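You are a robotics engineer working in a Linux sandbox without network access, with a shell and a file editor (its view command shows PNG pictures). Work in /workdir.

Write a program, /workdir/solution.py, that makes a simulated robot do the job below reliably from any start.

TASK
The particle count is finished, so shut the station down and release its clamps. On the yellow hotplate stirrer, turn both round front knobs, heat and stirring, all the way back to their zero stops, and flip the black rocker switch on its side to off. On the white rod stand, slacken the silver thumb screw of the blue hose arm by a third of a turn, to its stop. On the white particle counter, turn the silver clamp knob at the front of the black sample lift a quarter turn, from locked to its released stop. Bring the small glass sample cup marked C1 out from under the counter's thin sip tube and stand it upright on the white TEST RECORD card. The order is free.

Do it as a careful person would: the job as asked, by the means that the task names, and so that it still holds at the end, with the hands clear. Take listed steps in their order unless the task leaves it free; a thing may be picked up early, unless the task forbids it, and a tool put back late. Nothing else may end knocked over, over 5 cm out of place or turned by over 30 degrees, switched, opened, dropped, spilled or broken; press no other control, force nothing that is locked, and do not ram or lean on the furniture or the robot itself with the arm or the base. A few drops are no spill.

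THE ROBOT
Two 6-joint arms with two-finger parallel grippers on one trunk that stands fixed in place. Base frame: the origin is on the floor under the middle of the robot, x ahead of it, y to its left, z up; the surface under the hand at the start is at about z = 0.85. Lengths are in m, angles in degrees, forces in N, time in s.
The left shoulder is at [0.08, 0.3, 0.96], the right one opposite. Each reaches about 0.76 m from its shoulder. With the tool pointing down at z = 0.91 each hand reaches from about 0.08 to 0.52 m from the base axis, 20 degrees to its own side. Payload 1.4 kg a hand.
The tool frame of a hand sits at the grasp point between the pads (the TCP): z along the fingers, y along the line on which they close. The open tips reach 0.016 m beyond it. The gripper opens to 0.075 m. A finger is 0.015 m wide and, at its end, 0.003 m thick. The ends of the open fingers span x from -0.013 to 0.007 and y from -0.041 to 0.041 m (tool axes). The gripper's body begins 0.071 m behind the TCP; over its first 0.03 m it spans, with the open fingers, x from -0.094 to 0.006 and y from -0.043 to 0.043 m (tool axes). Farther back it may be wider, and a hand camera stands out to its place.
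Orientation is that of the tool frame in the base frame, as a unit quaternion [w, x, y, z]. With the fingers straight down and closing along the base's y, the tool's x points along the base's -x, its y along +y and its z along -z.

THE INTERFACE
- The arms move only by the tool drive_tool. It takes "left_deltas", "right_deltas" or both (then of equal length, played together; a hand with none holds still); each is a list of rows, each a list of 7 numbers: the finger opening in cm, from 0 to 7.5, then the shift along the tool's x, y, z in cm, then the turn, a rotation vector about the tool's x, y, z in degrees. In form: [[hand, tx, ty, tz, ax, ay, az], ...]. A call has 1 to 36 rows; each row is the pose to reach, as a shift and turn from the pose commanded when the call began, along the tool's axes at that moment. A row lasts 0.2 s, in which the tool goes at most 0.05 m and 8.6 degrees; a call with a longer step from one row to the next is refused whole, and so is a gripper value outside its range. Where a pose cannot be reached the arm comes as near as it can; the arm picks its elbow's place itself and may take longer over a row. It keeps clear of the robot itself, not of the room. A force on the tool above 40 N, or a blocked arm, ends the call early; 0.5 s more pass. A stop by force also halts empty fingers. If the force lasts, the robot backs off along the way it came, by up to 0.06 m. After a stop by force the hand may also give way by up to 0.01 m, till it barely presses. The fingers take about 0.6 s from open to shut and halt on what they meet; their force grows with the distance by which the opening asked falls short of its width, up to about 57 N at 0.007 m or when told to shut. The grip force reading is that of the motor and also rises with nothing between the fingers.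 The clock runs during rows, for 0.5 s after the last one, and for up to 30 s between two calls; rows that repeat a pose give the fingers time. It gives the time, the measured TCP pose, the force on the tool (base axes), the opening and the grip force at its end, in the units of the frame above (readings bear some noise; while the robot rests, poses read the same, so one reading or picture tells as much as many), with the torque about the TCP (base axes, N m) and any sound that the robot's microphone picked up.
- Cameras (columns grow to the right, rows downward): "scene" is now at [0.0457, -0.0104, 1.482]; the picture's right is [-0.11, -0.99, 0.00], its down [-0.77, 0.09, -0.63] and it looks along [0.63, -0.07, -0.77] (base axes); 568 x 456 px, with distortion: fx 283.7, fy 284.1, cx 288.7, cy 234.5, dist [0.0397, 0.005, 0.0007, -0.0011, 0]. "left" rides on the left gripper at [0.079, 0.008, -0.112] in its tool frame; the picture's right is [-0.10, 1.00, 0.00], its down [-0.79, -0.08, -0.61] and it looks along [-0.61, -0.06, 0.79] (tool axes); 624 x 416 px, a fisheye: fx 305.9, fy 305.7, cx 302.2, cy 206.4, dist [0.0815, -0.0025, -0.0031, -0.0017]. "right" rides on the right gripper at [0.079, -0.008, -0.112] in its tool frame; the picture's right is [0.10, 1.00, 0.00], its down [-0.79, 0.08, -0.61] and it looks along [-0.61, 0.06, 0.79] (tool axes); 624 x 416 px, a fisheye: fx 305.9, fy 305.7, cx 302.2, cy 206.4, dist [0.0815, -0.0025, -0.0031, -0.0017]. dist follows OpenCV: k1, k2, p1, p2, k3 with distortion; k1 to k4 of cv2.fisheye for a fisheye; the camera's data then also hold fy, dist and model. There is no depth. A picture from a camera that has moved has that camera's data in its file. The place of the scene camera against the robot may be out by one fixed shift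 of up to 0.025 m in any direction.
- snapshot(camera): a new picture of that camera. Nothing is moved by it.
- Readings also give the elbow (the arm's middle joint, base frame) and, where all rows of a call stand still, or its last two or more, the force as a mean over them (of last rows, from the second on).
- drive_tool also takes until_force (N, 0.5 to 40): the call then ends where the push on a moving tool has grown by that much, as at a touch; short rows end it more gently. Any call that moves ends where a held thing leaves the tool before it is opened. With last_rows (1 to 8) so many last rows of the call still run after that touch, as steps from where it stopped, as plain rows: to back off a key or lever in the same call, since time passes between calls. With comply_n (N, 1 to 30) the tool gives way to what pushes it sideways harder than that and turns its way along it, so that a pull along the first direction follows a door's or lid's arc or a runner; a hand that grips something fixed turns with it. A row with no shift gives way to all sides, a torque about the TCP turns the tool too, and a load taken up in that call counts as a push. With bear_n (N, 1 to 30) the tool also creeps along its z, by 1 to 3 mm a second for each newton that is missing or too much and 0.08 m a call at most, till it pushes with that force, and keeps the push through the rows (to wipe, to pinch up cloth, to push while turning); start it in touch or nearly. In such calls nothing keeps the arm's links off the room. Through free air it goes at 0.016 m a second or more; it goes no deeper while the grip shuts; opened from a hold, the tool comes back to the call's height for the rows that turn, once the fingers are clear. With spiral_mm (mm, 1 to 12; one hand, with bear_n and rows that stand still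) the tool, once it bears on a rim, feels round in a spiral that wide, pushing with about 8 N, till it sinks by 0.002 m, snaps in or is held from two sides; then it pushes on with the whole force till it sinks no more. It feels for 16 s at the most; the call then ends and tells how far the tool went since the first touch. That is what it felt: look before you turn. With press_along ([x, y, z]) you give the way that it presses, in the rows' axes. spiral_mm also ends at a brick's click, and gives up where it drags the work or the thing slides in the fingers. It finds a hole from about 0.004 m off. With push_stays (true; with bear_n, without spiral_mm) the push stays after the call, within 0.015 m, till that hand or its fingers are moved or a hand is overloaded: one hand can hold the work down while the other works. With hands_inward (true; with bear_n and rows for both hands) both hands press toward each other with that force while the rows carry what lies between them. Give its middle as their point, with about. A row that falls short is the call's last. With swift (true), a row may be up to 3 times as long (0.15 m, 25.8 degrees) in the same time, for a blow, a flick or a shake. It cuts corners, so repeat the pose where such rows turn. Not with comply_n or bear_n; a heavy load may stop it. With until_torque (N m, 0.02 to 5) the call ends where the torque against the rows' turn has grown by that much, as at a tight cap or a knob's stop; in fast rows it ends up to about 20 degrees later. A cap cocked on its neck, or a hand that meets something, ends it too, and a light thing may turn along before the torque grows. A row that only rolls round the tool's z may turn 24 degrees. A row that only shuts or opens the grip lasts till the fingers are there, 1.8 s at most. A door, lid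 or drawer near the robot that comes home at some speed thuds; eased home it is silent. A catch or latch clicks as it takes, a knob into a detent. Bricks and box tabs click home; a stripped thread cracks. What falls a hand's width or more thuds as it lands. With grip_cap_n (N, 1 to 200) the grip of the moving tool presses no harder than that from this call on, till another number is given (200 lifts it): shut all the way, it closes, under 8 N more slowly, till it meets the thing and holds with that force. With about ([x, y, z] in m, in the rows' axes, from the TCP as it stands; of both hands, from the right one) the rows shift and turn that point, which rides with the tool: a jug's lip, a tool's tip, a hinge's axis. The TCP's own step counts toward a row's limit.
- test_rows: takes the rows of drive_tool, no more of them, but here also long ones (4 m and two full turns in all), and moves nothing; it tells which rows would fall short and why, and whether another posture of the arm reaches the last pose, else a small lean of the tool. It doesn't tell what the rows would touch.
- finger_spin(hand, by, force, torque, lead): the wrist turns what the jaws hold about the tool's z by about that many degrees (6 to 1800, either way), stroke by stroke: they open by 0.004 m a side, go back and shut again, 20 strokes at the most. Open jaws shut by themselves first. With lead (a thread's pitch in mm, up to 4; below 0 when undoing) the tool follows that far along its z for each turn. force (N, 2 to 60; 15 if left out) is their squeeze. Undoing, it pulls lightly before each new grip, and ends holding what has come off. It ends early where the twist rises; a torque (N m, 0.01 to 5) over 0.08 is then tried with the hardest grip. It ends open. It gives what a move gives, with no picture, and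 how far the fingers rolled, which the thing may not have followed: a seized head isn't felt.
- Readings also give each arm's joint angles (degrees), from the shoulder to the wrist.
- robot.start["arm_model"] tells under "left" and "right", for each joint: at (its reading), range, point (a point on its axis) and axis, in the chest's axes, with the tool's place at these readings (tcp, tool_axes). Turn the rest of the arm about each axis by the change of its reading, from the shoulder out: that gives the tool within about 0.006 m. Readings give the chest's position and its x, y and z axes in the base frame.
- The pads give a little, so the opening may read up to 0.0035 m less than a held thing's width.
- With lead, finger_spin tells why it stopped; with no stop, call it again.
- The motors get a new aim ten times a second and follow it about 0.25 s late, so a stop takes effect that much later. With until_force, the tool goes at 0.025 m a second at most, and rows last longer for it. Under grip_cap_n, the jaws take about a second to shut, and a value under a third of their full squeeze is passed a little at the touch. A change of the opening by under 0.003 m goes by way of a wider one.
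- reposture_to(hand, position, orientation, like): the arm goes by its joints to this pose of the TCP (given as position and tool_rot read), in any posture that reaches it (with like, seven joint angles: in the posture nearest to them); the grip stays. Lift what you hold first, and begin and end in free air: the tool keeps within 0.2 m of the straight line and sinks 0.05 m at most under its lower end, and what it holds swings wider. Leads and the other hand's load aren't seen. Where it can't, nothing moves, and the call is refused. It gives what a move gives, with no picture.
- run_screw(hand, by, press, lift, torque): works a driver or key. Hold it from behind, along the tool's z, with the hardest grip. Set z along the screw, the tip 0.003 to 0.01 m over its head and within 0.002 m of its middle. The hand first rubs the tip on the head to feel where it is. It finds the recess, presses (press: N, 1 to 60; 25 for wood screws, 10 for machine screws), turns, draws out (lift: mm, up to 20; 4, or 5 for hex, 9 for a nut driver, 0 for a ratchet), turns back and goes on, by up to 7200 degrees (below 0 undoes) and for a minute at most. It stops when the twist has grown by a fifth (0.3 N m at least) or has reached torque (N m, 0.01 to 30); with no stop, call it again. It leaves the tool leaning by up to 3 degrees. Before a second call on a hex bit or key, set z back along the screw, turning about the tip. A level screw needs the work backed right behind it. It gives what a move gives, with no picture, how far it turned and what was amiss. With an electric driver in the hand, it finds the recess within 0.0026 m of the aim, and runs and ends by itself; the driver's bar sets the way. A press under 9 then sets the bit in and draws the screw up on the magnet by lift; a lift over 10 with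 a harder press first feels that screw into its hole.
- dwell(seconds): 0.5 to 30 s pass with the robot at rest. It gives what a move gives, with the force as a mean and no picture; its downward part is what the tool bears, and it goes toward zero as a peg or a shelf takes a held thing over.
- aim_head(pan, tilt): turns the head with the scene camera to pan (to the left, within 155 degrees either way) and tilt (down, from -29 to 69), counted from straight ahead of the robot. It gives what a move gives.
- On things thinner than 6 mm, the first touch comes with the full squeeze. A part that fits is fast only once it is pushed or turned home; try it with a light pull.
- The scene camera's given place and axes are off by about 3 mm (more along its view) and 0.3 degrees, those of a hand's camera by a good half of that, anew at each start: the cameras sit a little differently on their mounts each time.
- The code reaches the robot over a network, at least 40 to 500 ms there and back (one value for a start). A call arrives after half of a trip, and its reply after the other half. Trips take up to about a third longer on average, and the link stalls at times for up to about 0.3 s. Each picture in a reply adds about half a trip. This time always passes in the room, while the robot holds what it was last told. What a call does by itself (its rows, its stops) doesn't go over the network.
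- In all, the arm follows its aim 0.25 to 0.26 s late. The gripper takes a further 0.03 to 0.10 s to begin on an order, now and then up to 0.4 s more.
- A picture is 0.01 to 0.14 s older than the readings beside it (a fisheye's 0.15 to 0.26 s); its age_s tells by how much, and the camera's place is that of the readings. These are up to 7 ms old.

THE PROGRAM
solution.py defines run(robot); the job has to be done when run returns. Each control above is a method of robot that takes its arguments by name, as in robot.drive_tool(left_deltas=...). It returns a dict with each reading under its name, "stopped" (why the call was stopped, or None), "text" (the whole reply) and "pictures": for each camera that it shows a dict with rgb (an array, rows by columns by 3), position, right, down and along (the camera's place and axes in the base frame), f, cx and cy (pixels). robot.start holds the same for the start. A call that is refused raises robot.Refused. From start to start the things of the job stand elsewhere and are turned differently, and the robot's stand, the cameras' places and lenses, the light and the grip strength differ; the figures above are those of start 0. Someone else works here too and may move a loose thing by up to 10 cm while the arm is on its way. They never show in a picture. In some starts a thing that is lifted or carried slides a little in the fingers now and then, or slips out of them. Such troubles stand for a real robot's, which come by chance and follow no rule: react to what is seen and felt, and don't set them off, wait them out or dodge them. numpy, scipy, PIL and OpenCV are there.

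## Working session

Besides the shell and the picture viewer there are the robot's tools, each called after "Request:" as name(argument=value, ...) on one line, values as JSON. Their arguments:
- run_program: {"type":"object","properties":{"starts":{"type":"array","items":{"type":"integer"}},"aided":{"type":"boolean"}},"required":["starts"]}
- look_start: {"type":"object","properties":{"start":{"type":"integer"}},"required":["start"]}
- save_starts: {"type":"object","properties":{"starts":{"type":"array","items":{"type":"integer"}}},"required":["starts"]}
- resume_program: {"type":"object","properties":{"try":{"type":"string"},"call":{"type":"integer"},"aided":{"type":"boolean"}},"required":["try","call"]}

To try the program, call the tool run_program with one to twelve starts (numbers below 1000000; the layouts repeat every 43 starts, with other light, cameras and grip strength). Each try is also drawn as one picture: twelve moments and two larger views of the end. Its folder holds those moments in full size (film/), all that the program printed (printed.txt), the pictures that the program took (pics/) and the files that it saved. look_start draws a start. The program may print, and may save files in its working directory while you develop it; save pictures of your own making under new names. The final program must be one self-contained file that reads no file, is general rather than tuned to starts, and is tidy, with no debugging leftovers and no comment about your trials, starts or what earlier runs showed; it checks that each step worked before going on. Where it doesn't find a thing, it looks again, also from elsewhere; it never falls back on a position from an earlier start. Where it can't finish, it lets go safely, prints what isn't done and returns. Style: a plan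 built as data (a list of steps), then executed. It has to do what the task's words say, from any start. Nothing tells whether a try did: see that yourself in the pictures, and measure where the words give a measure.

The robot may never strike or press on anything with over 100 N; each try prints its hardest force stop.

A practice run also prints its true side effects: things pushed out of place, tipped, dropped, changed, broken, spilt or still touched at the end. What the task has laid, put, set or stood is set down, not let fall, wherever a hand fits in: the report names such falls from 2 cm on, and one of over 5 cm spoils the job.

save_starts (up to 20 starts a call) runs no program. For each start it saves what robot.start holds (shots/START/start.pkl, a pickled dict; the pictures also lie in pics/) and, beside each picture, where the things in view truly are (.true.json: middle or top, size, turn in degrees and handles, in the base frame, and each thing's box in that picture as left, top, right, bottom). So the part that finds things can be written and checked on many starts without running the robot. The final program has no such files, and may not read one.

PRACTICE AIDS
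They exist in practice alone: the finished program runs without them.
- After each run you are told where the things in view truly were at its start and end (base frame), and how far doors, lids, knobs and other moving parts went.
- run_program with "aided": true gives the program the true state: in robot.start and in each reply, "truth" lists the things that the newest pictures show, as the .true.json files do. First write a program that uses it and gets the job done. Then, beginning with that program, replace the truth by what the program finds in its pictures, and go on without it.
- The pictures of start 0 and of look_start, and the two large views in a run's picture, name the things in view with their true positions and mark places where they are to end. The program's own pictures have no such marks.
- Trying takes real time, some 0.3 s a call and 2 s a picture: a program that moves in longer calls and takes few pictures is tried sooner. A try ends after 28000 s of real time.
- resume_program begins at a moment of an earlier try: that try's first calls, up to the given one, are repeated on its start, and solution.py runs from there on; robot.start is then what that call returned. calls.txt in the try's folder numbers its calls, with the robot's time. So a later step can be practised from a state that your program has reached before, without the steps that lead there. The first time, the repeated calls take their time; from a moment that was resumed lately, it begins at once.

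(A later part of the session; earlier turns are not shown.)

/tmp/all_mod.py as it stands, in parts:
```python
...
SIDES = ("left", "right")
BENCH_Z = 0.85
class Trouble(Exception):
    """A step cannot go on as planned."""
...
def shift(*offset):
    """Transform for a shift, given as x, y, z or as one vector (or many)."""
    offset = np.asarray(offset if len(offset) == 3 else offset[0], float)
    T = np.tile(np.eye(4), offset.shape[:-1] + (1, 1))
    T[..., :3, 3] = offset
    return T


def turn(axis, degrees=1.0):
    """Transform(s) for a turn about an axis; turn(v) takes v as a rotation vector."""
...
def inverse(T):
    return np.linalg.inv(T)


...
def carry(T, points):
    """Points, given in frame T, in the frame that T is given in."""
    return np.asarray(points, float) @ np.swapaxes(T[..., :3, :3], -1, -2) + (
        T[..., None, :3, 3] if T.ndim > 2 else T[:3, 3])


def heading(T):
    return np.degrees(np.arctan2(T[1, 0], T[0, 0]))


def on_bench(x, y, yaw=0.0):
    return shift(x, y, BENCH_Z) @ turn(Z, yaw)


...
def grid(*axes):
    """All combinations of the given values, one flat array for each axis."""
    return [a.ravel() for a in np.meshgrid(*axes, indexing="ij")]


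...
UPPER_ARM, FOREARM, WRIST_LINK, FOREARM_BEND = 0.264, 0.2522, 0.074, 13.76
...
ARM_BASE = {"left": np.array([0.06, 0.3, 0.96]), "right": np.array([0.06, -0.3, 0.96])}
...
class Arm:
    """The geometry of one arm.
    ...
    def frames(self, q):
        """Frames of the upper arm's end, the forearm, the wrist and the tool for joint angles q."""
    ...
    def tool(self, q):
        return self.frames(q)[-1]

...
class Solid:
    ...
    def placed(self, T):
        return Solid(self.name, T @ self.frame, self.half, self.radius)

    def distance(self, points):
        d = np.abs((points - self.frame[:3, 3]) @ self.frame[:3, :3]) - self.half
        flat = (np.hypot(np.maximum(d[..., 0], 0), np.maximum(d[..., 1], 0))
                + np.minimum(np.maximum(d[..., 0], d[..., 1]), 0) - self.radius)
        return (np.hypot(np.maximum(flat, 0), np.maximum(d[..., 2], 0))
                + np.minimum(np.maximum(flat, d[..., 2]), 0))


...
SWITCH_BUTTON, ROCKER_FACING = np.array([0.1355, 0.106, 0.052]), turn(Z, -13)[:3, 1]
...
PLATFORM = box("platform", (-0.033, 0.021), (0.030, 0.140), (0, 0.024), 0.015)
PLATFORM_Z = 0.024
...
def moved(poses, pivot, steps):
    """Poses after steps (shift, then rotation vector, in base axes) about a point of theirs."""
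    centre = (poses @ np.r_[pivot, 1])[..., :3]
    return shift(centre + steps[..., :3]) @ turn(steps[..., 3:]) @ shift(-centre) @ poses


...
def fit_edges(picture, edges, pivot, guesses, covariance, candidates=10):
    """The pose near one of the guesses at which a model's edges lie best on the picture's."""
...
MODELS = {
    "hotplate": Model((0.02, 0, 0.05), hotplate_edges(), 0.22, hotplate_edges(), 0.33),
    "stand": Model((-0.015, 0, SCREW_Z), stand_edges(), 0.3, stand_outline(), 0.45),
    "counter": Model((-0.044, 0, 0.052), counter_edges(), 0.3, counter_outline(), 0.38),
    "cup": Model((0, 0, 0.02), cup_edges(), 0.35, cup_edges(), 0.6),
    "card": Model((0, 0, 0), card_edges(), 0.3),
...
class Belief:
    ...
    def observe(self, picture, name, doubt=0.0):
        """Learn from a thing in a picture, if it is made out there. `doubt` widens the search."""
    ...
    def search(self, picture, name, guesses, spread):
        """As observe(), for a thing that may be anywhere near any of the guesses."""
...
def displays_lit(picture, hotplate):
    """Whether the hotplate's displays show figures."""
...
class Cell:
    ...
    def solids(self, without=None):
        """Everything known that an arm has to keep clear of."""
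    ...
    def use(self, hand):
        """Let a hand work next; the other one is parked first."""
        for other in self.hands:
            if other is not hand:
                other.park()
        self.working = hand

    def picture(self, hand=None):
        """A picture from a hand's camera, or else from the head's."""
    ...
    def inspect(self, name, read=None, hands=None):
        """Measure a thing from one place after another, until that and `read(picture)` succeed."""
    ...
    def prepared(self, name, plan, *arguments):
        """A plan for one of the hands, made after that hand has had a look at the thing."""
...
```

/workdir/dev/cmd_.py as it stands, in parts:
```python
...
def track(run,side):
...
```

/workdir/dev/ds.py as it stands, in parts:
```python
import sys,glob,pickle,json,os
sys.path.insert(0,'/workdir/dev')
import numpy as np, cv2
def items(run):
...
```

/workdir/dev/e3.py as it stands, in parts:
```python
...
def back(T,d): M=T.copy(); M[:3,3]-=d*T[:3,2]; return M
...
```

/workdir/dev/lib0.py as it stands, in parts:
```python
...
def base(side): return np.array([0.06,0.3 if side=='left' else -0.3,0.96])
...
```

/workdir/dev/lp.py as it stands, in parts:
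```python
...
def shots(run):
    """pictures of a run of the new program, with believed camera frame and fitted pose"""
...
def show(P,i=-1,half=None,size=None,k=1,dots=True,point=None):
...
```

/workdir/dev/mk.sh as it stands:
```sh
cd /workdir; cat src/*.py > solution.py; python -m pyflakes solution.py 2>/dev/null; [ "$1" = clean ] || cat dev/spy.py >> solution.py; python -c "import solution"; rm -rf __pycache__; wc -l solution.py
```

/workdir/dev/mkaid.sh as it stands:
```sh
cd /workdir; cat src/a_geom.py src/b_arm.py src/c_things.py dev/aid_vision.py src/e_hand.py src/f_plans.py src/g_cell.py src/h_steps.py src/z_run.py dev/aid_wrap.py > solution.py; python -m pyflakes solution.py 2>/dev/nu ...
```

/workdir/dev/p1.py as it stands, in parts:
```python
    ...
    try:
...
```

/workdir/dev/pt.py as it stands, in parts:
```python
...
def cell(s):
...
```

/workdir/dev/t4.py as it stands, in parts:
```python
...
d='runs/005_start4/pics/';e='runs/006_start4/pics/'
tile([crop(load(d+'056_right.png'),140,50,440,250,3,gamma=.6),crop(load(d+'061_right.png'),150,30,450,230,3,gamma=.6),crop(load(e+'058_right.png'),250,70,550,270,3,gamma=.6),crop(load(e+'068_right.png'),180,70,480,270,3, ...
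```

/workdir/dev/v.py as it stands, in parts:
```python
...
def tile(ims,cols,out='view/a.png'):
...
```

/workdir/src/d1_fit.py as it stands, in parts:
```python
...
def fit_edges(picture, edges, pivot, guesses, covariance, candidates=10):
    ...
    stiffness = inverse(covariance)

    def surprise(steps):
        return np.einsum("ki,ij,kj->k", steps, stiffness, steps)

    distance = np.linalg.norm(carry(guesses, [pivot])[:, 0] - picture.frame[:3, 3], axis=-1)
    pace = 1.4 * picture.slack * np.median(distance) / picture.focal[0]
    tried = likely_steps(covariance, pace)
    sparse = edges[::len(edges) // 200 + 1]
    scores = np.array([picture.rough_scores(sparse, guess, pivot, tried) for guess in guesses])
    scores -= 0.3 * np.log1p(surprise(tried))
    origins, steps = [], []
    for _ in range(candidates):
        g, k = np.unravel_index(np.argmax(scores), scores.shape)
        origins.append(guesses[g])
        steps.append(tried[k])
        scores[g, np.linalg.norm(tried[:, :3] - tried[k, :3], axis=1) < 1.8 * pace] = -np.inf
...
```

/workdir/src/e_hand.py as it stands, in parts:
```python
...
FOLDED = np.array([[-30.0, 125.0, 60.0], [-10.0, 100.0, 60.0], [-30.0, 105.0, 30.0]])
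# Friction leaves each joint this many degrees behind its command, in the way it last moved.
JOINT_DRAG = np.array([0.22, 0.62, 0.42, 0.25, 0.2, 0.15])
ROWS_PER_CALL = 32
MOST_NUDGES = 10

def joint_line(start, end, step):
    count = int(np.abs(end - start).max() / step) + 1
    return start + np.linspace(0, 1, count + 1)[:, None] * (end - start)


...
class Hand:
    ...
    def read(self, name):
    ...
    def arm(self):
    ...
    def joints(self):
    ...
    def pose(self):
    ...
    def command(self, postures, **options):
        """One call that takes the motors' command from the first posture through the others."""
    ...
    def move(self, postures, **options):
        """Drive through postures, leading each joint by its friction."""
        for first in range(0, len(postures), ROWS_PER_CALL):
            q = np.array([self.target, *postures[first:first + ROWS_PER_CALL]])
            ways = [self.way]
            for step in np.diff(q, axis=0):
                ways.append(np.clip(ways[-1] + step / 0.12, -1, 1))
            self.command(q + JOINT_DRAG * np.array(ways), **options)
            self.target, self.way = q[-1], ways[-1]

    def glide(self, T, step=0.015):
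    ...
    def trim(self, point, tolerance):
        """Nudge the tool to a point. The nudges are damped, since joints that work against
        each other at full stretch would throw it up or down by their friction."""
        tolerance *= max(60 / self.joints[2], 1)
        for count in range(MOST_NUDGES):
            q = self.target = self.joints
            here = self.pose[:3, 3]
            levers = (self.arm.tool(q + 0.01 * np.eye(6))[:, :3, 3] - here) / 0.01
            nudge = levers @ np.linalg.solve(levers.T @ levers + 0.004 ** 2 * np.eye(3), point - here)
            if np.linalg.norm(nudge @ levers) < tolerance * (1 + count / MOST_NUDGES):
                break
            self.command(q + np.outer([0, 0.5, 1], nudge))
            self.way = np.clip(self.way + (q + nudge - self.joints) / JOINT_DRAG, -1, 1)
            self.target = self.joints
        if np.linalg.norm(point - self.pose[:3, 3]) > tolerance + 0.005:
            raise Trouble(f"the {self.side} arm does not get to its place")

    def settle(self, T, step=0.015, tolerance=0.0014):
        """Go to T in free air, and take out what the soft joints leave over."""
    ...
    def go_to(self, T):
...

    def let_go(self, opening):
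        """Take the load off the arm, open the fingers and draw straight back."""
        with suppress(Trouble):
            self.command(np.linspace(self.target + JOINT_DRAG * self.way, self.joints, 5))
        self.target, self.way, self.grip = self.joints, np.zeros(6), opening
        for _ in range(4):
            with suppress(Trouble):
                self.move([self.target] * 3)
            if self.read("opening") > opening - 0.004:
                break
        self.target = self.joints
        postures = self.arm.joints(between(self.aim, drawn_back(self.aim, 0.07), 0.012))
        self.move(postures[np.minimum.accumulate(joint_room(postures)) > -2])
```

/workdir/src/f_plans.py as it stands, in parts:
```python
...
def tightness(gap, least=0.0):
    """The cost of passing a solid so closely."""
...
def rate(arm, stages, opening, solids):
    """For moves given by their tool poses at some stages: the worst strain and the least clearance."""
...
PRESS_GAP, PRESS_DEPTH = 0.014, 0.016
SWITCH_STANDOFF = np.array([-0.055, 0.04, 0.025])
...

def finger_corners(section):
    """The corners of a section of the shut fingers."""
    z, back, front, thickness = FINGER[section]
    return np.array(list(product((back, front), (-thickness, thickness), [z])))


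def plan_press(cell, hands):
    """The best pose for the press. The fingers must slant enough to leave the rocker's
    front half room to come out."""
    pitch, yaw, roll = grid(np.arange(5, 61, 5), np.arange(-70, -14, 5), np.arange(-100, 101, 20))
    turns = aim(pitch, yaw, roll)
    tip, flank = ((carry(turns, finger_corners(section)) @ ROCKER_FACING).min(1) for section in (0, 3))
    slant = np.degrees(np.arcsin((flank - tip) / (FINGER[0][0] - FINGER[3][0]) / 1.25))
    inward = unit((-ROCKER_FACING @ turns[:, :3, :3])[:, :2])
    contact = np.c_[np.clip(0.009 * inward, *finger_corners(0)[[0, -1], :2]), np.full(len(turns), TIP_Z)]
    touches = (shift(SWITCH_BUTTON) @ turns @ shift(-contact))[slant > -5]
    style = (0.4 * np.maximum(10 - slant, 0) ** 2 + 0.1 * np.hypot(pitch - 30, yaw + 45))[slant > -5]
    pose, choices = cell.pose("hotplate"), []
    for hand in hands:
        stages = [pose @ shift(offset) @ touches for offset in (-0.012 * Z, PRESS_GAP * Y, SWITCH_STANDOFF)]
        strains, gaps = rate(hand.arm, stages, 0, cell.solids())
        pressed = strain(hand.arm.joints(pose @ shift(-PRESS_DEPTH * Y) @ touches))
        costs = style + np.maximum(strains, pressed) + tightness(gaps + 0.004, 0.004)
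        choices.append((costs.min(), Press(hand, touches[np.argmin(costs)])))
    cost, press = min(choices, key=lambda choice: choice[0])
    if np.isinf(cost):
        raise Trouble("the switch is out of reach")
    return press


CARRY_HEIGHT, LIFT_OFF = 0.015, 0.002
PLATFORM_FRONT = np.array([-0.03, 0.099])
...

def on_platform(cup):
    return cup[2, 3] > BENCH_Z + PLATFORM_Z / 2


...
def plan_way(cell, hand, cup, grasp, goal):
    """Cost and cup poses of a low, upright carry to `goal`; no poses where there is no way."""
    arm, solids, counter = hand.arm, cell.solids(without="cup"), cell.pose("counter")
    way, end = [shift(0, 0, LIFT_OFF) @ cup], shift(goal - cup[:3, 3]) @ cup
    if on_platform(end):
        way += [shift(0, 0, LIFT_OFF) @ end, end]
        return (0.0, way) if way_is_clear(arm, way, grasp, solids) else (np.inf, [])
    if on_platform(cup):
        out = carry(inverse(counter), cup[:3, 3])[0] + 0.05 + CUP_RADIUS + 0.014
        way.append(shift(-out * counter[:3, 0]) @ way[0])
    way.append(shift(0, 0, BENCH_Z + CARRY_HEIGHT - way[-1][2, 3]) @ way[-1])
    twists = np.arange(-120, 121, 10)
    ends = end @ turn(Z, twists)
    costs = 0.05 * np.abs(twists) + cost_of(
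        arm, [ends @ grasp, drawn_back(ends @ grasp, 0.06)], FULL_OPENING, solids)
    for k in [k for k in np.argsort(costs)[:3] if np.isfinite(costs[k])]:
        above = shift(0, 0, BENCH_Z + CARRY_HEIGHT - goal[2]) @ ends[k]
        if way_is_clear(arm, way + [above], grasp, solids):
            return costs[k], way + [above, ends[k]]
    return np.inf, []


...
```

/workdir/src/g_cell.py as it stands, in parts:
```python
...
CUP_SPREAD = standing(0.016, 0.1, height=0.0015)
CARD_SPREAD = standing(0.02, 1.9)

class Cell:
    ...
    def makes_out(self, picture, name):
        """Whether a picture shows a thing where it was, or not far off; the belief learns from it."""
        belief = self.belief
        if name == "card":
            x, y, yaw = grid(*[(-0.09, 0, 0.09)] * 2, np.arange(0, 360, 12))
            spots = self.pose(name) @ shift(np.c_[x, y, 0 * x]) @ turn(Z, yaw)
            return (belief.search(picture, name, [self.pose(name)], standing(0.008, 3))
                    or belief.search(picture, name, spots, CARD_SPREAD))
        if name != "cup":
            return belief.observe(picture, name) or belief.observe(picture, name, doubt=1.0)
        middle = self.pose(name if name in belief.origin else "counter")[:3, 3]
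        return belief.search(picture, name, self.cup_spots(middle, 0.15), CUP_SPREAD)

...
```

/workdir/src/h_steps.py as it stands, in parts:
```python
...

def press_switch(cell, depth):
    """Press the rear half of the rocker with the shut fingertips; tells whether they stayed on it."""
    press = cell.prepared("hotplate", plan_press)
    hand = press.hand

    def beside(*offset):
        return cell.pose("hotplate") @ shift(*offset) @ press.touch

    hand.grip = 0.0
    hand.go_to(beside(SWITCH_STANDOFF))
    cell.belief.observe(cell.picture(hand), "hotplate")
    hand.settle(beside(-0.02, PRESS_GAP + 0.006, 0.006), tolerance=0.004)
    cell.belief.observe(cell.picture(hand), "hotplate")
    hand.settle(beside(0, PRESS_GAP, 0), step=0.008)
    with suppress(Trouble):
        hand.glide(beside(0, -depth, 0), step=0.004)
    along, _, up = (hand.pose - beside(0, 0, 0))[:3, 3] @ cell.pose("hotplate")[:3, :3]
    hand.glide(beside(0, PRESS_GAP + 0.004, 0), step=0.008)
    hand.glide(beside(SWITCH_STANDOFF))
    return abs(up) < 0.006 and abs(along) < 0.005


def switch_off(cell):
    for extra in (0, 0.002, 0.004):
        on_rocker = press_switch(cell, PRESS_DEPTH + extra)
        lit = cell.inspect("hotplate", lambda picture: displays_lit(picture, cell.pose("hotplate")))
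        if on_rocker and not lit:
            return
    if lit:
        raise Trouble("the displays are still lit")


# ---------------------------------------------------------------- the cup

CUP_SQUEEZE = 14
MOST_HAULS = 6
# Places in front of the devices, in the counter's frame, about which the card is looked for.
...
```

```bash
cd /workdir && awk '($1>=52 && $1<=62) || ($1>=219 && $1<=248) || /trimmed/{ if (/trimmed/) {if (p) print} else {p=1; print; next} } !/trimmed/{p=0}' runs/018_start134/printed.txt | sed 's/  */ /g' | cut -c1-190; grep ARM runs/018_start134/printed.txt
```

```text
 52 FIT left hotplate ok 0.57 110 m2 1.4 step [ 0.9 1.4 1.1 0.1 -0.2 0.3] n 1 1.2s
 52 RES pointer_angle 1.7964305367339648 0.0s
 52 RES plan_press left [ 0.88 -0.41 -0.26] 0.0s
 53 119.7 l switch_off>press_switch>go_to>travel lag [-0.2 2.2 1.3] rot [-0.2 -0.1 0.3] el 69 op 0.1 F [-0.7, -0.2, 1.6] z 0.9328
 55 FIT left hotplate BAD 0.23 16 m2 0.5 step [-1.2 1.5 -1.3 0.3 -0.1 0.2] n 1 2.5s
 56 125.5 l switch_off>press_switch>settle>glide lag [-0.7 -1.8 1.2] rot [ 0.6 -0.2 0.3] el 56 op 0.1 F [-8.0, -2.1, 1.7] z 0.9136
 58 FIT left hotplate BAD 0.26 4 m2 0.2 step [ 0.5 -0. -0.7 -0. -0. 0.1] n 1 0.4s
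 59 129.2 l switch_off>press_switch>settle>glide lag [0.4 0.2 1.2] rot [0.3 0. 0.2] el 41 op 0.1 F [-17.0, -3.8, 2.5] z 0.9076
 60 131.7 l switch_off>press_switch>glide lag [ -0.9 8.3 -12.8] rot [-1.3 -0.6 -1.1] el 45 op 0.1 F [1.3, 2.2, -1.6] z 0.8936
 61 133.7 l switch_off>press_switch>glide lag [1.3 1.2 1.9] rot [-0.3 0. -0.5] el 38 op 0.1 F [-8.2, -2.1, 1.4] z 0.9083
 62 135.6 l switch_off>press_switch>glide lag [ 0.4 0.3 -8.3] rot [-1.2 -0. -1.1] el 69 op 0.1 F [7.3, 3.0, -1.3] z 0.9232
 62 RES press_switch False 3.1s
219 FIT right card BAD 0.09 21 m2 0.6 step [-7.5 3. -0.7 0.1 0.1 0.4] n 1 1.1s
219 FIT right card ok 0.69 147 m2 10.7 step [22.6 18.3 -3.6 0.9 0.9 6.1] n 270 12.2s
219 FIT right card ok 0.69 148 m2 1.4 step [ 0.4 -0.1 -4.2 0.6 0.6 0.3] n 1 0.4s
219 RES cup_is_on_card False [-81.6 123.6 25. ] 0.0s
219 RES plan_haul right [ 0.74 0. -0.67] op 0.075 card True cup in C [-0.022 0.093 0.024] 0.4s
220 493.0 r move_cup>haul_cup>reach>go_to>travel lag [ 0.1 -1.3 -2.6] rot [0.5 0.2 0.2] el 89 op 75.0 F [5.7, 1.3, 0.8] z 0.9483
222 FIT right cup ok 0.78 104 m2 3.6 step [-13.4 29.3 0.5 0.1 -0.1 0.2] n 27 0.6s
222 FIT right cup ok 0.78 104 m2 0.1 step [-0.1 0. 0.5 0.1 -0.1 -0. ] n 1 0.2s
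223 497.3 r move_cup>haul_cup>reach>settle>glide lag [-2. 1.1 1.4] rot [-0.1 -0.1 0.1] el 82 op 75.0 F [-4.7, 0.3, 0.0] z 0.9195
225 FIT right cup ok 0.73 92 m2 3.1 step [-12.6 27.4 0.1 0.1 -0.1 0.1] n 27 0.9s
225 FIT right cup ok 0.73 92 m2 0.0 step [-0.1 0. 0.1 0.1 -0.1 -0. ] n 1 0.3s
226 501.3 r move_cup>haul_cup>reach>settle>glide lag [ 0.4 -1.1 0.7] rot [-0.1 -0.2 0.1] el 80 op 75.0 F [-5.4, -0.2, -0.2] z 0.9124
227 502.8 r move_cup>haul_cup>reach>settle>glide lag [-0.4 -0. 0.3] rot [-0.1 0. -0.3] el 75 op 75.0 F [-3.7, -0.6, -0.1] z 0.8980
228 506.1 r move_cup>haul_cup>squeeze lag [ 1.1 -0.2 0.6] rot [ 0. -0.1 0. ] el 75 op 56.0 F [-3.8, -0.9, -0.7] z 0.8986
229 507.3 r move_cup>haul_cup>carry_cup>settle>glide lag [-0.5 -0.2 -1.5] rot [-0. 0.3 -0. ] el 75 op 56.0 F [-4.2, 0.5, -2.0] z 0.8991
230 509.7 r move_cup>haul_cup>carry_cup>settle>glide lag [-1.6 1.4 -4.1] rot [-0.2 1.1 -0.4] el 100 op 56.0 F [5.8, 0.1, -0.9] z 0.8966
 trimmed x2 [0.4 0.8 0.6]
233 513.3 r move_cup>haul_cup>carry_cup>settle>glide lag [ 0.2 -0.9 3.2] rot [ 0.1 -0.4 0.2] el 102 op 55.8 F [-0.8, -0.2, 2.5] z 0.8925
 trimmed x2 [-1.9 0.2 -1.5]
236 518.8 r move_cup>haul_cup>carry_cup>settle>glide lag [-1.8 0.4 -1.7] rot [ 0. -0.1 -0.2] el 101 op 55.8 F [-4.3, -1.9, -0.2] z 0.8876
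 trimmed x1 [-0.6 0.4 -1.1]
239 FIT right card BAD 0.17 39 m2 9.8 step [-13.6 27. 1.5 0.3 -0.1 0. ] n 1 0.5s
239 FIT right card ok 0.60 132 m2 2.3 step [ -2. -28.3 1. 0. 0.3 0.4] n 270 25.7s
239 FIT right card ok 0.60 132 m2 0.3 step [-0.1 -0. 1. 0.1 0.3 0. ] n 1 0.9s
240 549.9 r move_cup>haul_cup>carry_cup>settle>glide lag [-0.1 -0.4 -1.6] rot [0.2 0.2 0.2] el 100 op 55.8 F [-1.3, -0.7, -2.7] z 0.8884
241 551.4 r move_cup>haul_cup>carry_cup>settle>glide lag [ 0. -0.7 0.2] rot [0.1 0.1 0.2] el 93 op 55.8 F [-6.2, -1.3, -0.2] z 0.8901
242 552.6 r move_cup>haul_cup>carry_cup>settle>glide lag [ 1.7 -0. 1.1] rot [-0.2 -0.3 -0. ] el 93 op 55.8 F [-1.8, -1.9, 1.2] z 0.8904
243 554.7 r move_cup>haul_cup>carry_cup>settle>glide lag [0.7 1.5 0.6] rot [-0. -0.4 -0.3] el 95 op 55.8 F [5.0, 1.5, 0.1] z 0.8899
244 555.9 r _cup>haul_cup>lower_until_it_rests>glide lag [ 0.6 -0.1 1.5] rot [-0.1 -0.2 0.2] el 95 op 55.8 F [-1.6, -2.3, 0.9] z 0.8883
245 557.0 r _cup>haul_cup>lower_until_it_rests>glide lag [0.5 0.2 4.3] rot [-0.1 -0.2 0.1] el 95 op 55.8 F [-0.5, -1.7, 1.8] z 0.8881
246 558.2 r _cup>haul_cup>lower_until_it_rests>glide lag [0.7 0.4 7.1] rot [-0.1 -0.3 0.1] el 95 op 55.8 F [-1.3, -0.3, 2.9] z 0.8880
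248 561.3 r move_cup>haul_cup>let_go lag [-0.2 -0.1 0.1] rot [ 0. -0. -0.] el 95 op 74.7 F [1.0, 0.7, -0.6] z 0.8889
ARM left [-5.6 -1.2 -1.2 -0.2  0.  -0.2 -0.2 -0.3  0.1  1.2  1.   6.1]
ARM right [ 1.2  2.9  1.  -0.1 -0.3  0.3  0.4  0.3 -0.3  2.7  3.6 -2.3]
```

```bash
cd /workdir && cat > dev/fr4.py <<'EOF'
import sys; sys.path.insert(0,'dev')
from cmd_ import *
import glob
rows=[]
for run in sorted(glob.glob('runs/018_*')):
  for side in SIDES:
    A=Arm(side); prev=None; R=[]
    for r in track(run,side):
        if r['kind']!='d': continue
        if prev is not None and (r['where'].endswith('travel') or ('settle>glide' in r['where'] and 'carry' not in r['where'])):
            P=np.r_[[prev['qc']],r['path']]; d=np.zeros(6)
            # signed length of the last monotonic run of each joint
            for j in range(6):
                st=np.diff(P[:,j]); st=st[np.abs(st)>0.02]
                if len(st):
                    k=len(st)-1
                    while k>=0 and np.sign(st[k])==np.sign(st[-1]): k-=1
                    d[j]=st[k+1:].sum()
            q=r['qm']; lev=(A.tool(q+0.01*np.eye(6))[:,2,3]-A.tool(q)[2,3])/0.01
            F=A.frames(q); sh=ARM_BASE[side][:2]; h=lambda T:np.linalg.norm(T[:2,3]-sh)-0.02
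            load=(h(F[0])+h(F[2])*1.5+h(F[3])*0.5)/3; load2=(h(F[2])*1.5+h(F[3])*0.5)/2-h(F[0])
            if (np.abs(d[1:3])>2.5).all(): R.append((r['M'][2,3]-r['C'][2,3],*lev[1:4],*np.clip(d[1:4],-1,1),load,load2,q[1],q[2],*(r['qm']-r['qc'])[1:4]))
        prev=r
    R=np.array(R)
    if len(R)<12: continue
    e,l1,l2,l3,d1,d2,d3,lo,lo2=R[:,:9].T
    for nm,Xm in (('const',np.c_[l1,l1*lo,-l1*d1,-l2*d2-0.6*l3*d3]),('load',np.c_[l1,l1*lo,-l1*d1,-l1*d1*(lo-0.35)/0.1,-l2*d2-0.6*l3*d3])):
        c,*_=np.linalg.lstsq(Xm,e,rcond=None); print(run[-8:],side,len(R),nm,np.round(c,2),'rms %.1f'%(1000*np.std(e-Xm@c)))
    rows.append(R)
R=np.concatenate(rows); np.save('/tmp/R.npy',R)
import matplotlib; matplotlib.use('Agg'); import matplotlib.pyplot as plt
f,a=plt.subplots(1,3,figsize=(13,4))
a[0].scatter(R[:,7],R[:,11],c=R[:,4],s=10,cmap='coolwarm'); a[1].scatter(R[:,8],R[:,12],c=R[:,5],s=10,cmap='coolwarm'); a[2].scatter(R[:,9],R[:,11],c=R[:,4],s=10,cmap='coolwarm'); plt.tight_layout(); plt.savefig('view/a.png',dpi=75)
EOF
python dev/fr4.py
```

```text
start107 left 37 const [ 1.86 -3.06  0.81  0.45] rms 1.3
start107 left 37 load [ 1.66 -2.44  0.73  0.15  0.39] rms 1.1
start107 right 25 const [ 1.51 -1.7   0.78  0.61] rms 1.7
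start107 right 25 load [ 1.25 -0.83  0.73  0.17  0.49] rms 1.6
start120 left 27 const [ 1.43 -2.75  0.76  0.48] rms 1.2
start120 left 27 load [ 1.4  -2.6   0.71  0.07  0.45] rms 1.2
start120 right 39 const [ 1.3  -2.    0.6   0.27] rms 1.3
start120 right 39 load [ 1.27 -1.78  0.57  0.13  0.22] rms 1.2
start130 right 19 const [ 3.07 -7.09  0.21  0.39] rms 2.8
start130 right 19 load [ 3.02 -7.03  0.18 -0.13  0.4 ] rms 2.7
start134 left 49 const [ 1.96 -3.83  0.72  0.45] rms 1.2
start134 left 49 load [ 1.22 -1.7   0.64  0.29  0.39] rms 0.9
start134 right 24 const [ 1.8  -3.32  0.71  0.42] rms 1.0
start134 right 24 load [ 1.85 -3.54  0.74 -0.08  0.51] rms 0.9Traceback (most recent call last):
  File "/workdir/dev/fr4.py", line 31, in <module>
    import matplotlib; matplotlib.use('Agg'); import matplotlib.pyplot as plt
    ^^^^^^^^^^^^^^^^^
ModuleNotFoundError: No module named 'matplotlib'
```

```bash
cd /workdir && cat dev/lp.py; ls runs/018_start134/pics | head -40 | tr '\n' ' '
```

```text
from v import *
def shots(run):
    """pictures of a run of the new program, with believed camera frame and fitted pose"""
    L=pickle.load(open(run+'/log.pkl','rb')); out={}; T={}
    files=sorted(f for f in glob.glob(run+'/pics/*.png') if not os.path.basename(f).startswith('000'))
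    k=0
    for e in L:
        if e['kind']=='fit': out[e['n']].fits.append(e); continue
        for t in e['out'].get('truth') or []: T[t['name']]=t
        if e['kind']=='snapshot':
            cam=e['kw']['camera']
            while not files[k].endswith(cam+'.png'): k+=1
            f=files[k]; k+=1
            P=Picture(cam,data(f))
            if cam!='scene':
                h=H(e['reading'],cam); P.ride_on(h.pose,Arm(cam).joints(h.pose),h.opening)
            P.fits=[]; P.truth=dict(T); P.file=f; P.n=e['n']; out[e['n']]=P
    return out
def show(P,i=-1,half=None,size=None,k=1,dots=True,point=None):
    f=P.fits[i]; P.frame=f['frame']; m=MODELS[f['name']]; P.pivot=point or m.pivot
    E=m.near if P.fisheye else m.far
    return draw(P,E if dots else None,f['pose'],k=k,box=half,size=size,label='%d %s %.2f'%(P.n,f['name'],f['share']),mask=False)
000_left.json 000_left.png 000_right.json 000_right.png 000_scene.json 000_scene.png 007_scene.json 007_scene.png 011_left.json 011_left.png 015_left.json 015_left.png 019_left.json 019_left.png 034_left.json 034_left.png 038_left.json 038_left.png 042_left.json 042_left.png 047_left.json 047_left.png 066_left.json 066_left.png 070_left.json 070_left.png 074_left.json 074_left.png 083_left.json 083_left.png 087_left.json 087_left.png 090_left.json 090_left.png 099_left.json 099_left.png 103_left.json 103_left.png 106_left.json 106_left.png 
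```

```bash
cd /workdir && cat > /tmp/s1.py <<'EOF'
import sys; sys.path.insert(0,'dev')
from lp import *
S=shots('runs/018_start134')
tile([show(S[n]) for n in (55,58)],2)
EOF
grep -n "def tile" -A6 dev/v.py; python /tmp/s1.py
```

```text
38:def tile(ims,cols,out='view/a.png'):
39-    h=max(i.shape[0] for i in ims);w=max(i.shape[1] for i in ims); rows=(len(ims)+cols-1)//cols
40-    M=np.zeros((rows*h,cols*w,3),np.uint8)
41-    for k,i in enumerate(ims): M[k//cols*h:k//cols*h+i.shape[0],k%cols*w:k%cols*w+i.shape[1]]=i
42-    cv2.imwrite(out,M)
43-def plan(P,T,xs,ys,px=0.00025,g=0.01,gamma=0.7):
44-    "orthographic picture of the plane z=0 of T: x to the right, y up"
```

View /workdir/view/a.png

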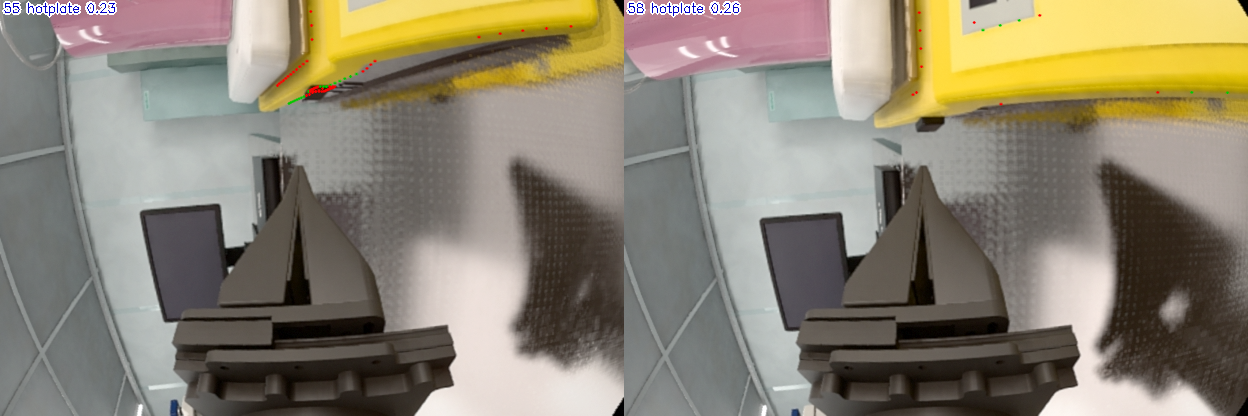

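```bash
cd /workdir && python - <<'EOF'
p='src/e_hand.py'; s=open(p).read()
s=s.replace('''# Friction leaves each joint this many degrees behind its command, in the way it last moved.
JOINT_DRAG = np.array([0.22, 0.62, 0.42, 0.25, 0.2, 0.15])
''','')
s=s.replace('''def joint_line(start''','''def drag(q):
    """Friction leaves each joint this many degrees behind its command, in the way it last moved.
    The shoulder's grows with the weight that it holds out."""
    slants = np.radians(np.cumsum(q[..., 1:4], -1) - [0, FOREARM_BEND, 0])
    load = np.maximum(np.sin(slants) @ [0.43, 0.28, 0.13], 0.3)
    return np.array([0.22, 0.15, 0.42, 0.25, 0.2, 0.15]) + load[..., None] * np.eye(6)[1]


def joint_line(start''')
s=s.replace("q + JOINT_DRAG * np.array(ways)","q + drag(q) * ways").replace("(q + nudge - self.joints) / JOINT_DRAG","(q + nudge - self.joints) / drag(q)")
s=s.replace('''    def let_go(self, opening):
        """Take the load off the arm, open the fingers and draw straight back."""
        with suppress(Trouble):
            self.command(np.linspace(self.target + JOINT_DRAG * self.way, self.joints, 5))
        self.target, self.way, self.grip = self.joints, np.zeros(6), opening
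        for _ in range(4):
            with suppress(Trouble):
                self.move([self.target] * 3)
            if self.read("opening") > opening - 0.004:
''','''    def relax(self):
        """Bring the command to where the arm is, so that it strains neither way."""
        with suppress(Trouble):
            self.command(np.linspace(self.target + drag(self.target) * self.way, self.joints, 5))
        self.target, self.way = self.joints, np.zeros(6)

    def let_go(self, widest):
        """Take the load off the arm, open the fingers and draw straight back."""
        self.relax()
        self.grip = min(widest, self.read("opening") + 0.024)
        for _ in range(4):
            with suppress(Trouble):
                self.move([self.target] * 3)
            if self.read("opening") > self.grip - 0.004:
''')
open(p,'w').write(s)

p='src/f_plans.py'; s=open(p).read()
s=s.replace('''def finger_corners(''','''def swing(arm, hotplate, distance):
    """The turn of the whole arm about its base that takes the fingers so far out from the switch.
    Unlike a straight move, it keeps their height."""
    lever = np.cross(Z, carry(hotplate, SWITCH_BUTTON) - arm.base[:3, 3]) @ hotplate[:3, 1]
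    return arm.base @ turn(Z, np.degrees(distance / lever)) @ inverse(arm.base)


def finger_corners(''')
old=s[s.index("        stages = [pose @ shift(offset)"):s.index("        choices.append((costs.min()")]
new='''        stages = [T @ touches for T in (shift(-0.012 * Z) @ pose, swing(hand.arm, pose, PRESS_GAP) @ pose,
                                        pose @ shift(SWITCH_STANDOFF))]
        strains, gaps = rate(hand.arm, stages, 0, cell.solids())
        costs = style + strains + tightness(gaps + 0.004, 0.004)
'''
s=s.replace(old,new)
s=s.replace("np.arange(-70, -14, 5), np.arange(-100, 101, 20))","np.arange(-60, -12, 2.5), np.arange(-100, 101, 20))")
s=s.replace("CARRY_HEIGHT, LIFT_OFF = 0.015, 0.002","LIFT_OFF = 0.002\n# The cup goes low, but high enough to clear the card even if it slides down in the fingers.\nCARRY_HEIGHT = PLATFORM_Z + LIFT_OFF")
s=s.replace('''        way.append(shift(-out * counter[:3, 0]) @ way[0])
    way.append(shift(0, 0, BENCH_Z + CARRY_HEIGHT - way[-1][2, 3]) @ way[-1])
''','''        way.append(shift(-out * counter[:3, 0]) @ way[0])
    else:
        way = [shift(0, 0, BENCH_Z + CARRY_HEIGHT - cup[2, 3]) @ cup]
''')
s=s.replace('''def on_platform(cup):
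    return cup[2, 3] > BENCH_Z + PLATFORM_Z / 2
''','''def on_platform(cell, cup):
    """Whether the cup stands on the lift's platform, or hangs over it."""
    foot = np.r_[cup[:2, 3], BENCH_Z + PLATFORM_Z / 2]
    return PLATFORM.placed(cell.pose("counter")).distance(foot) < 0
''')
s=s.replace("on_platform(cup)","on_platform(cell, cup)").replace("on_platform(end)","on_platform(cell, end)")
open(p,'w').write(s)

p='src/h_steps.py'; s=open(p).read()
s=s.replace("on_platform(cup)","on_platform(cell, cup)").replace("return not on_platform(cell, cup) and (np.abs","return (np.abs")
old=s[s.index("def press_switch"):s.index("# ---------------------------------------------------------------- the cup")]
new='''def press_switch(cell, depth):
    """Press the rear half of the rocker with the shut fingertips; tells whether they stayed on it."""
    press = cell.prepared("hotplate", plan_press)
    hand = press.hand

    def beside(gap, *offset):
        hotplate = cell.pose("hotplate")
        return swing(hand.arm, hotplate, gap) @ hotplate @ shift(*offset or [0 * X]) @ press.touch

    hand.grip = 0.0
    hand.go_to(beside(0, SWITCH_STANDOFF))
    cell.belief.observe(cell.picture(hand), "hotplate")
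    hand.settle(beside(PRESS_GAP, 0.4 * SWITCH_STANDOFF), tolerance=0.004)
    hand.settle(beside(PRESS_GAP), step=0.008)
    hand.relax()
    ready = hand.aim
    with suppress(Trouble):
        hand.move(joint_line(hand.target, hand.arm.joints(
            swing(hand.arm, cell.pose("hotplate"), -PRESS_GAP - depth) @ ready), 0.3))
    along, _, up = (hand.pose - beside(0))[:3, 3] @ cell.pose("hotplate")[:3, :3]
    hand.move(joint_line(hand.target, hand.arm.joints(ready), 0.6))
    hand.glide(beside(0, SWITCH_STANDOFF))
    return abs(up) < 0.005 and abs(along) < 0.006


def switch_off(cell):
    for extra in (0, 0.003, 0.006):
        on_rocker = press_switch(cell, PRESS_DEPTH + extra)
        lit = cell.inspect("hotplate", lambda picture: displays_lit(picture, cell.pose("hotplate")))
        if on_rocker and not lit:
            return
    if lit:
        raise Trouble("the displays are still lit")


'''
new=new.replace('''    def beside(gap, *offset):
        hotplate = cell.pose("hotplate")
        return swing(hand.arm, hotplate, gap) @ hotplate @ shift(*offset or [0 * X]) @ press.touch
''','''    def beside(gap, standoff=0.0):
        hotplate = cell.pose("hotplate")
        return swing(hand.arm, hotplate, gap) @ hotplate @ shift(standoff * SWITCH_STANDOFF) @ press.touch
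''').replace("beside(0, SWITCH_STANDOFF)","beside(0, standoff=1)").replace("beside(PRESS_GAP, 0.4 * SWITCH_STANDOFF)","beside(PRESS_GAP, standoff=0.4)")
s=s.replace(old,new)
open(p,'w').write(s)
EOF
python dev/p1.py; cat > dev/c2.py <<'EOF'
import sys; sys.path.insert(0,'dev')
from lp import *
import time
for run in sorted(glob.glob('runs/018_*')):
    S=shots(run)
    for n,P in S.items():
        F=[f for f in P.fits if f['name']=='card' and f['ok']]
        if not F: continue
        f=F[-1]; P.frame=f['frame']; rng=np.random.default_rng(n); P.nearby_edges
        out=[]
        for rep in range(2):
            G=on_bench(*(f['pose'][:2,3]+rng.uniform(-0.11,0.11,2)),rng.uniform(0,360)); G[2,3]=f['pose'][2,3]+rng.normal()*0.002
            x,y,yaw=grid(*[(-0.09,0,0.09)]*2,np.arange(0,360,9)); spots=G@shift(np.c_[x,y,0*x])@turn(Z,yaw)
            t=time.time(); r=fit_edges(P,MODELS['card'].near,MODELS['card'].pivot,spots,np.diag(np.array([0.018,0.018,0.0025,0.6,0.6,1.9])**2))
            E=inverse(f['pose'])@moved(r.guess,(0,0,0),r.step); out.append('%.2f %4.0f %4.0f %.1fs'%(r.share,1000*np.linalg.norm(E[:3,3]),heading(E),time.time()-t))
        print(run[-3:],n,'%.2f'%f['share'],out)
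EOF
head -12 dev/v.py
```

```text
[0.225 0.974 0.   ]
[ 0.503 -0.727] 1 right [  15.  -15. -100.] slant -2 [ -7.  78.  36.  -1.  48. -83.] gap 4.2 0.0s
[ 0.62  -0.208] 2 left [  30.  -45. -100.] slant 19 [-11.  46.  85.  -7.  27. -83.] gap 4.0 0.2s
[ 0.62  -0.008] 11 left [  30.  -45. -100.] slant 19 [ 12.  48.  80.   8.  45. -65.] gap 4.0 0.3s
[0.62  0.092] 4 left [  30.  -45. -100.] slant 19 [ 23.  57.  61.  27.  52. -53.] gap 4.0 0.1s
[ 0.67  -0.358] 8 left [  20.  -40. -100.] slant 18 [-25.  67.  56. -12.  11. -96.] gap 4.1 0.1s
[ 0.67  -0.058] 7 left [  30.  -45. -100.] slant 19 [  6.  57.  62.  11.  40. -71.] gap 4.0 0.5s
[ 0.67  -0.008] 0 left [  30.  -45. -100.] slant 19 [ 11.  60.  56.  18.  44. -66.] gap 4.0 0.3s
[0.67  0.142] 24 left [  25.  -32. -100.] slant 12 [ 25.  63.  55.  11.  48. -69.] gap 4.1 0.1s
[0.67  0.242] 29 left [  15.  -28. -100.] slant 8 [ 34.  75.  41.   1.  56. -77.] gap 4.2 0.0s
[ 0.72  -0.108] 27 left [  25.  -37. -100.] slant 15 [ -0.  64.  56.  -0.  31. -84.] gap 4.0 0.1s
[ 0.72  -0.058] 3 left [  25.  -37. -100.] slant 15 [  5.  65.  53.   3.  35. -81.] gap 4.0 0.1s
[ 0.72  -0.008] 9 left [  25.  -35. -100.] slant 14 [  9.  65.  53.   4.  37. -79.] gap 4.1 0.1s
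[0.72  0.042] 13 left [  25.  -30. -100.] slant 10 [ 14.  64.  55.   3.  36. -80.] gap 4.1 0.1s
[0.72  0.092] 19 left [  15.  -30. -100.] slant 10 [ 19.  69.  56. -13.  44. -85.] gap 4.2 0.0s
[ 0.77  -0.158] 34 left [  15.  -28. -100.] slant 8 [ -7.  75.  45. -14.  17. -95.] gap 4.2 0.0s
[ 0.77  -0.058] 14 left [  15.  -28. -100.] slant 8 [  3.  73.  47. -14.  27. -92.] gap 4.2 0.0s
[ 0.77  -0.008] 10 left [  15.  -28. -100.] slant 8 [  8.  75.  43. -11.  31. -91.] gap 4.2 0.1s
[0.77  0.042] 5 left [  15.  -25. -100.] slant 6 [ 12.  76.  41.  -9.  33. -90.] gap 4.2 0.2s
import sys,os,time,types,json,pickle,glob
sys.path.insert(0,'/workdir/dev')
src=''.join(open('/workdir/src/'+f).read() for f in sorted(os.listdir('/workdir/src')) if f[0] in 'abcd' and f.endswith('.py'))
open('/tmp/vis_mod.py','w').write(src); sys.path.insert(0,'/tmp')
from vis_mod import *
from ds import items
np.set_printoptions(precision=4,suppress=True,linewidth=190)
class H:
    def __init__(s,r,side):
        w,x,y,z=r[side+'_tool_rot']; s.pose=shift(r[side+'_position'])@turn(Rotation.from_quat([x,y,z,w]).as_rotvec(degrees=True)); s.opening=r[side+'_opening']; s.side=side
def data(f):
    p=json.load(open(f[:-4]+'.json')); p['rgb']=cv2.imread(f)[...,::-1].copy(); return p
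```

```bash
cd /workdir && sed -i 's|    sparse = edges\[::len(edges) // 200 + 1\]|    sparse = edges[::len(edges) // (200 if len(guesses) < 100 else 60) + 1]|' src/d1_fit.py && timeout 560 python dev/c2.py
```

```text
107 203 0.59 ['0.57    1    0 2.7s', '0.58    1   -0 3.3s']
107 222 0.37 ['0.17  149 -139 12.4s', '0.18  254  -19 1.7s']
107 247 0.46 ['0.46    1   -0 1.9s', '0.46    0    0 3.0s']
107 285 0.46 ['0.45    1    0 7.7s', '0.46    1   -0 2.4s']
120 183 0.48 ['0.47    1    0 1.4s', '0.47    1   -0 1.7s']
120 212 0.54 ['0.54    0   -0 1.9s', '0.54    0    0 2.4s']
120 233 0.57 ['0.57    0   -0 3.0s', '0.57    0   -0 2.6s']
120 254 0.44 ['0.44    0    0 5.8s', '0.44    0    0 4.0s']
120 276 0.43 ['0.42    1   -0 1.7s', '0.42    1    0 3.2s']
120 316 0.44 ['0.44    0   -0 1.3s', '0.44    0   -0 2.6s']
130 95 0.64 ['0.64    0   -0 2.4s', '0.65    0    0 2.0s']
130 117 0.49 ['0.19  218  -98 1.9s', '0.49    0   -0 2.9s']
130 136 0.51 ['0.50    1   -0 1.7s', '0.50    1   -0 1.8s']
130 158 0.51 ['0.51    0   -0 1.6s', '0.51    0   -0 2.2s']
134 219 0.69 ['0.64    1    0 1.6s', '0.68    1    0 2.5s']
134 239 0.60 ['0.58    5   -1 10.7s', '0.59    0    0 2.3s']
134 255 0.70 ['0.68    1   -0 1.8s', '0.68    0   -0 2.2s']
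134 271 0.53 ['0.53    0   -0 2.1s', '0.53    0   -0 4.9s']
134 286 0.53 ['0.52    0   -0 2.5s', '0.52    0    0 1.9s']
134 325 0.53 ['0.53    0   -0 2.5s', '0.52    0   -0 2.3s']
```

```bash
cd /workdir && sed -i 's/np.arange(0, 360, 12))/np.arange(0, 360, 9))/; s/CARD_SPREAD = standing(0.02, 1.9)/CARD_SPREAD = standing(0.018, 1.5)/' src/g_cell.py && sh dev/mk.sh && cat > dev/sm.py <<'EOF'
# compact summary of runs
import pickle,sys,re,numpy as np
for run in sys.argv[1:]:
    L=pickle.load(open(run+'/log.pkl','rb')); txt=open(run+'/printed.txt').read().split('\n'); H=[]
    for e in L:
        if e['kind']!='fit':
            for t in e['out'].get('truth') or []:
                if 'switch' in t['name'] and (not H or abs(H[-1][1]-t['now'])>0.6): H.append((e['n'],t['now']))
    print('==',run,'switch',H)
    out=[]
    for l in txt:
        l=re.sub(' +',' ',l.strip())
        if re.search('TROUBLE|STOPPED|Not |^! |Traceback|Error',l): out.append('\n   '+l[:150]+'\n  ')
        elif 'BAD' in l: p=l.split(); out.append('[%s %s BAD %s]'%(p[0],p[3],p[5]))
        elif 'RES' in l and 'plan_stroke' not in l and 'plan_press' not in l:
            p=l.split(); a=re.sub(r'(\d\.\d)\d{3,}',r'\1',' '.join(p[3:-1]))
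            if p[2]=='plan_haul': a=a[0]+(' card' if 'True' in a else ' detour')
            out.append('%s:%s %s;'%(p[0],{'pointer_angle':'ptr','turn_dial':'','press_switch':'press','displays_lit':'lit','cup_is_on_card':'on','star_angle':'star','plan_haul':'haul'}[p[2]],a.replace('True','T').replace('False','F').replace(' knob','')))
    print('  ',' '.join(out))
    lag=[(np.abs(np.array(m.group(2).split(),float)).max(),int(m.group(1))) for l in txt if 'settle>glide' in l for m in [re.search(r'^ *(\d+) .*lag \[([^\]]*)\]',l)]]
    tr=[int(m.group(1)) for l in txt for m in [re.search(r'trimmed x(\d+)',l)] if m]
    print('   worst settle lags',[(float(a),b) for a,b in sorted(lag)[::-1][:3]],'trims',sorted(tr)[::-1][:4])
EOF
```

```text
1878 solution.py
```

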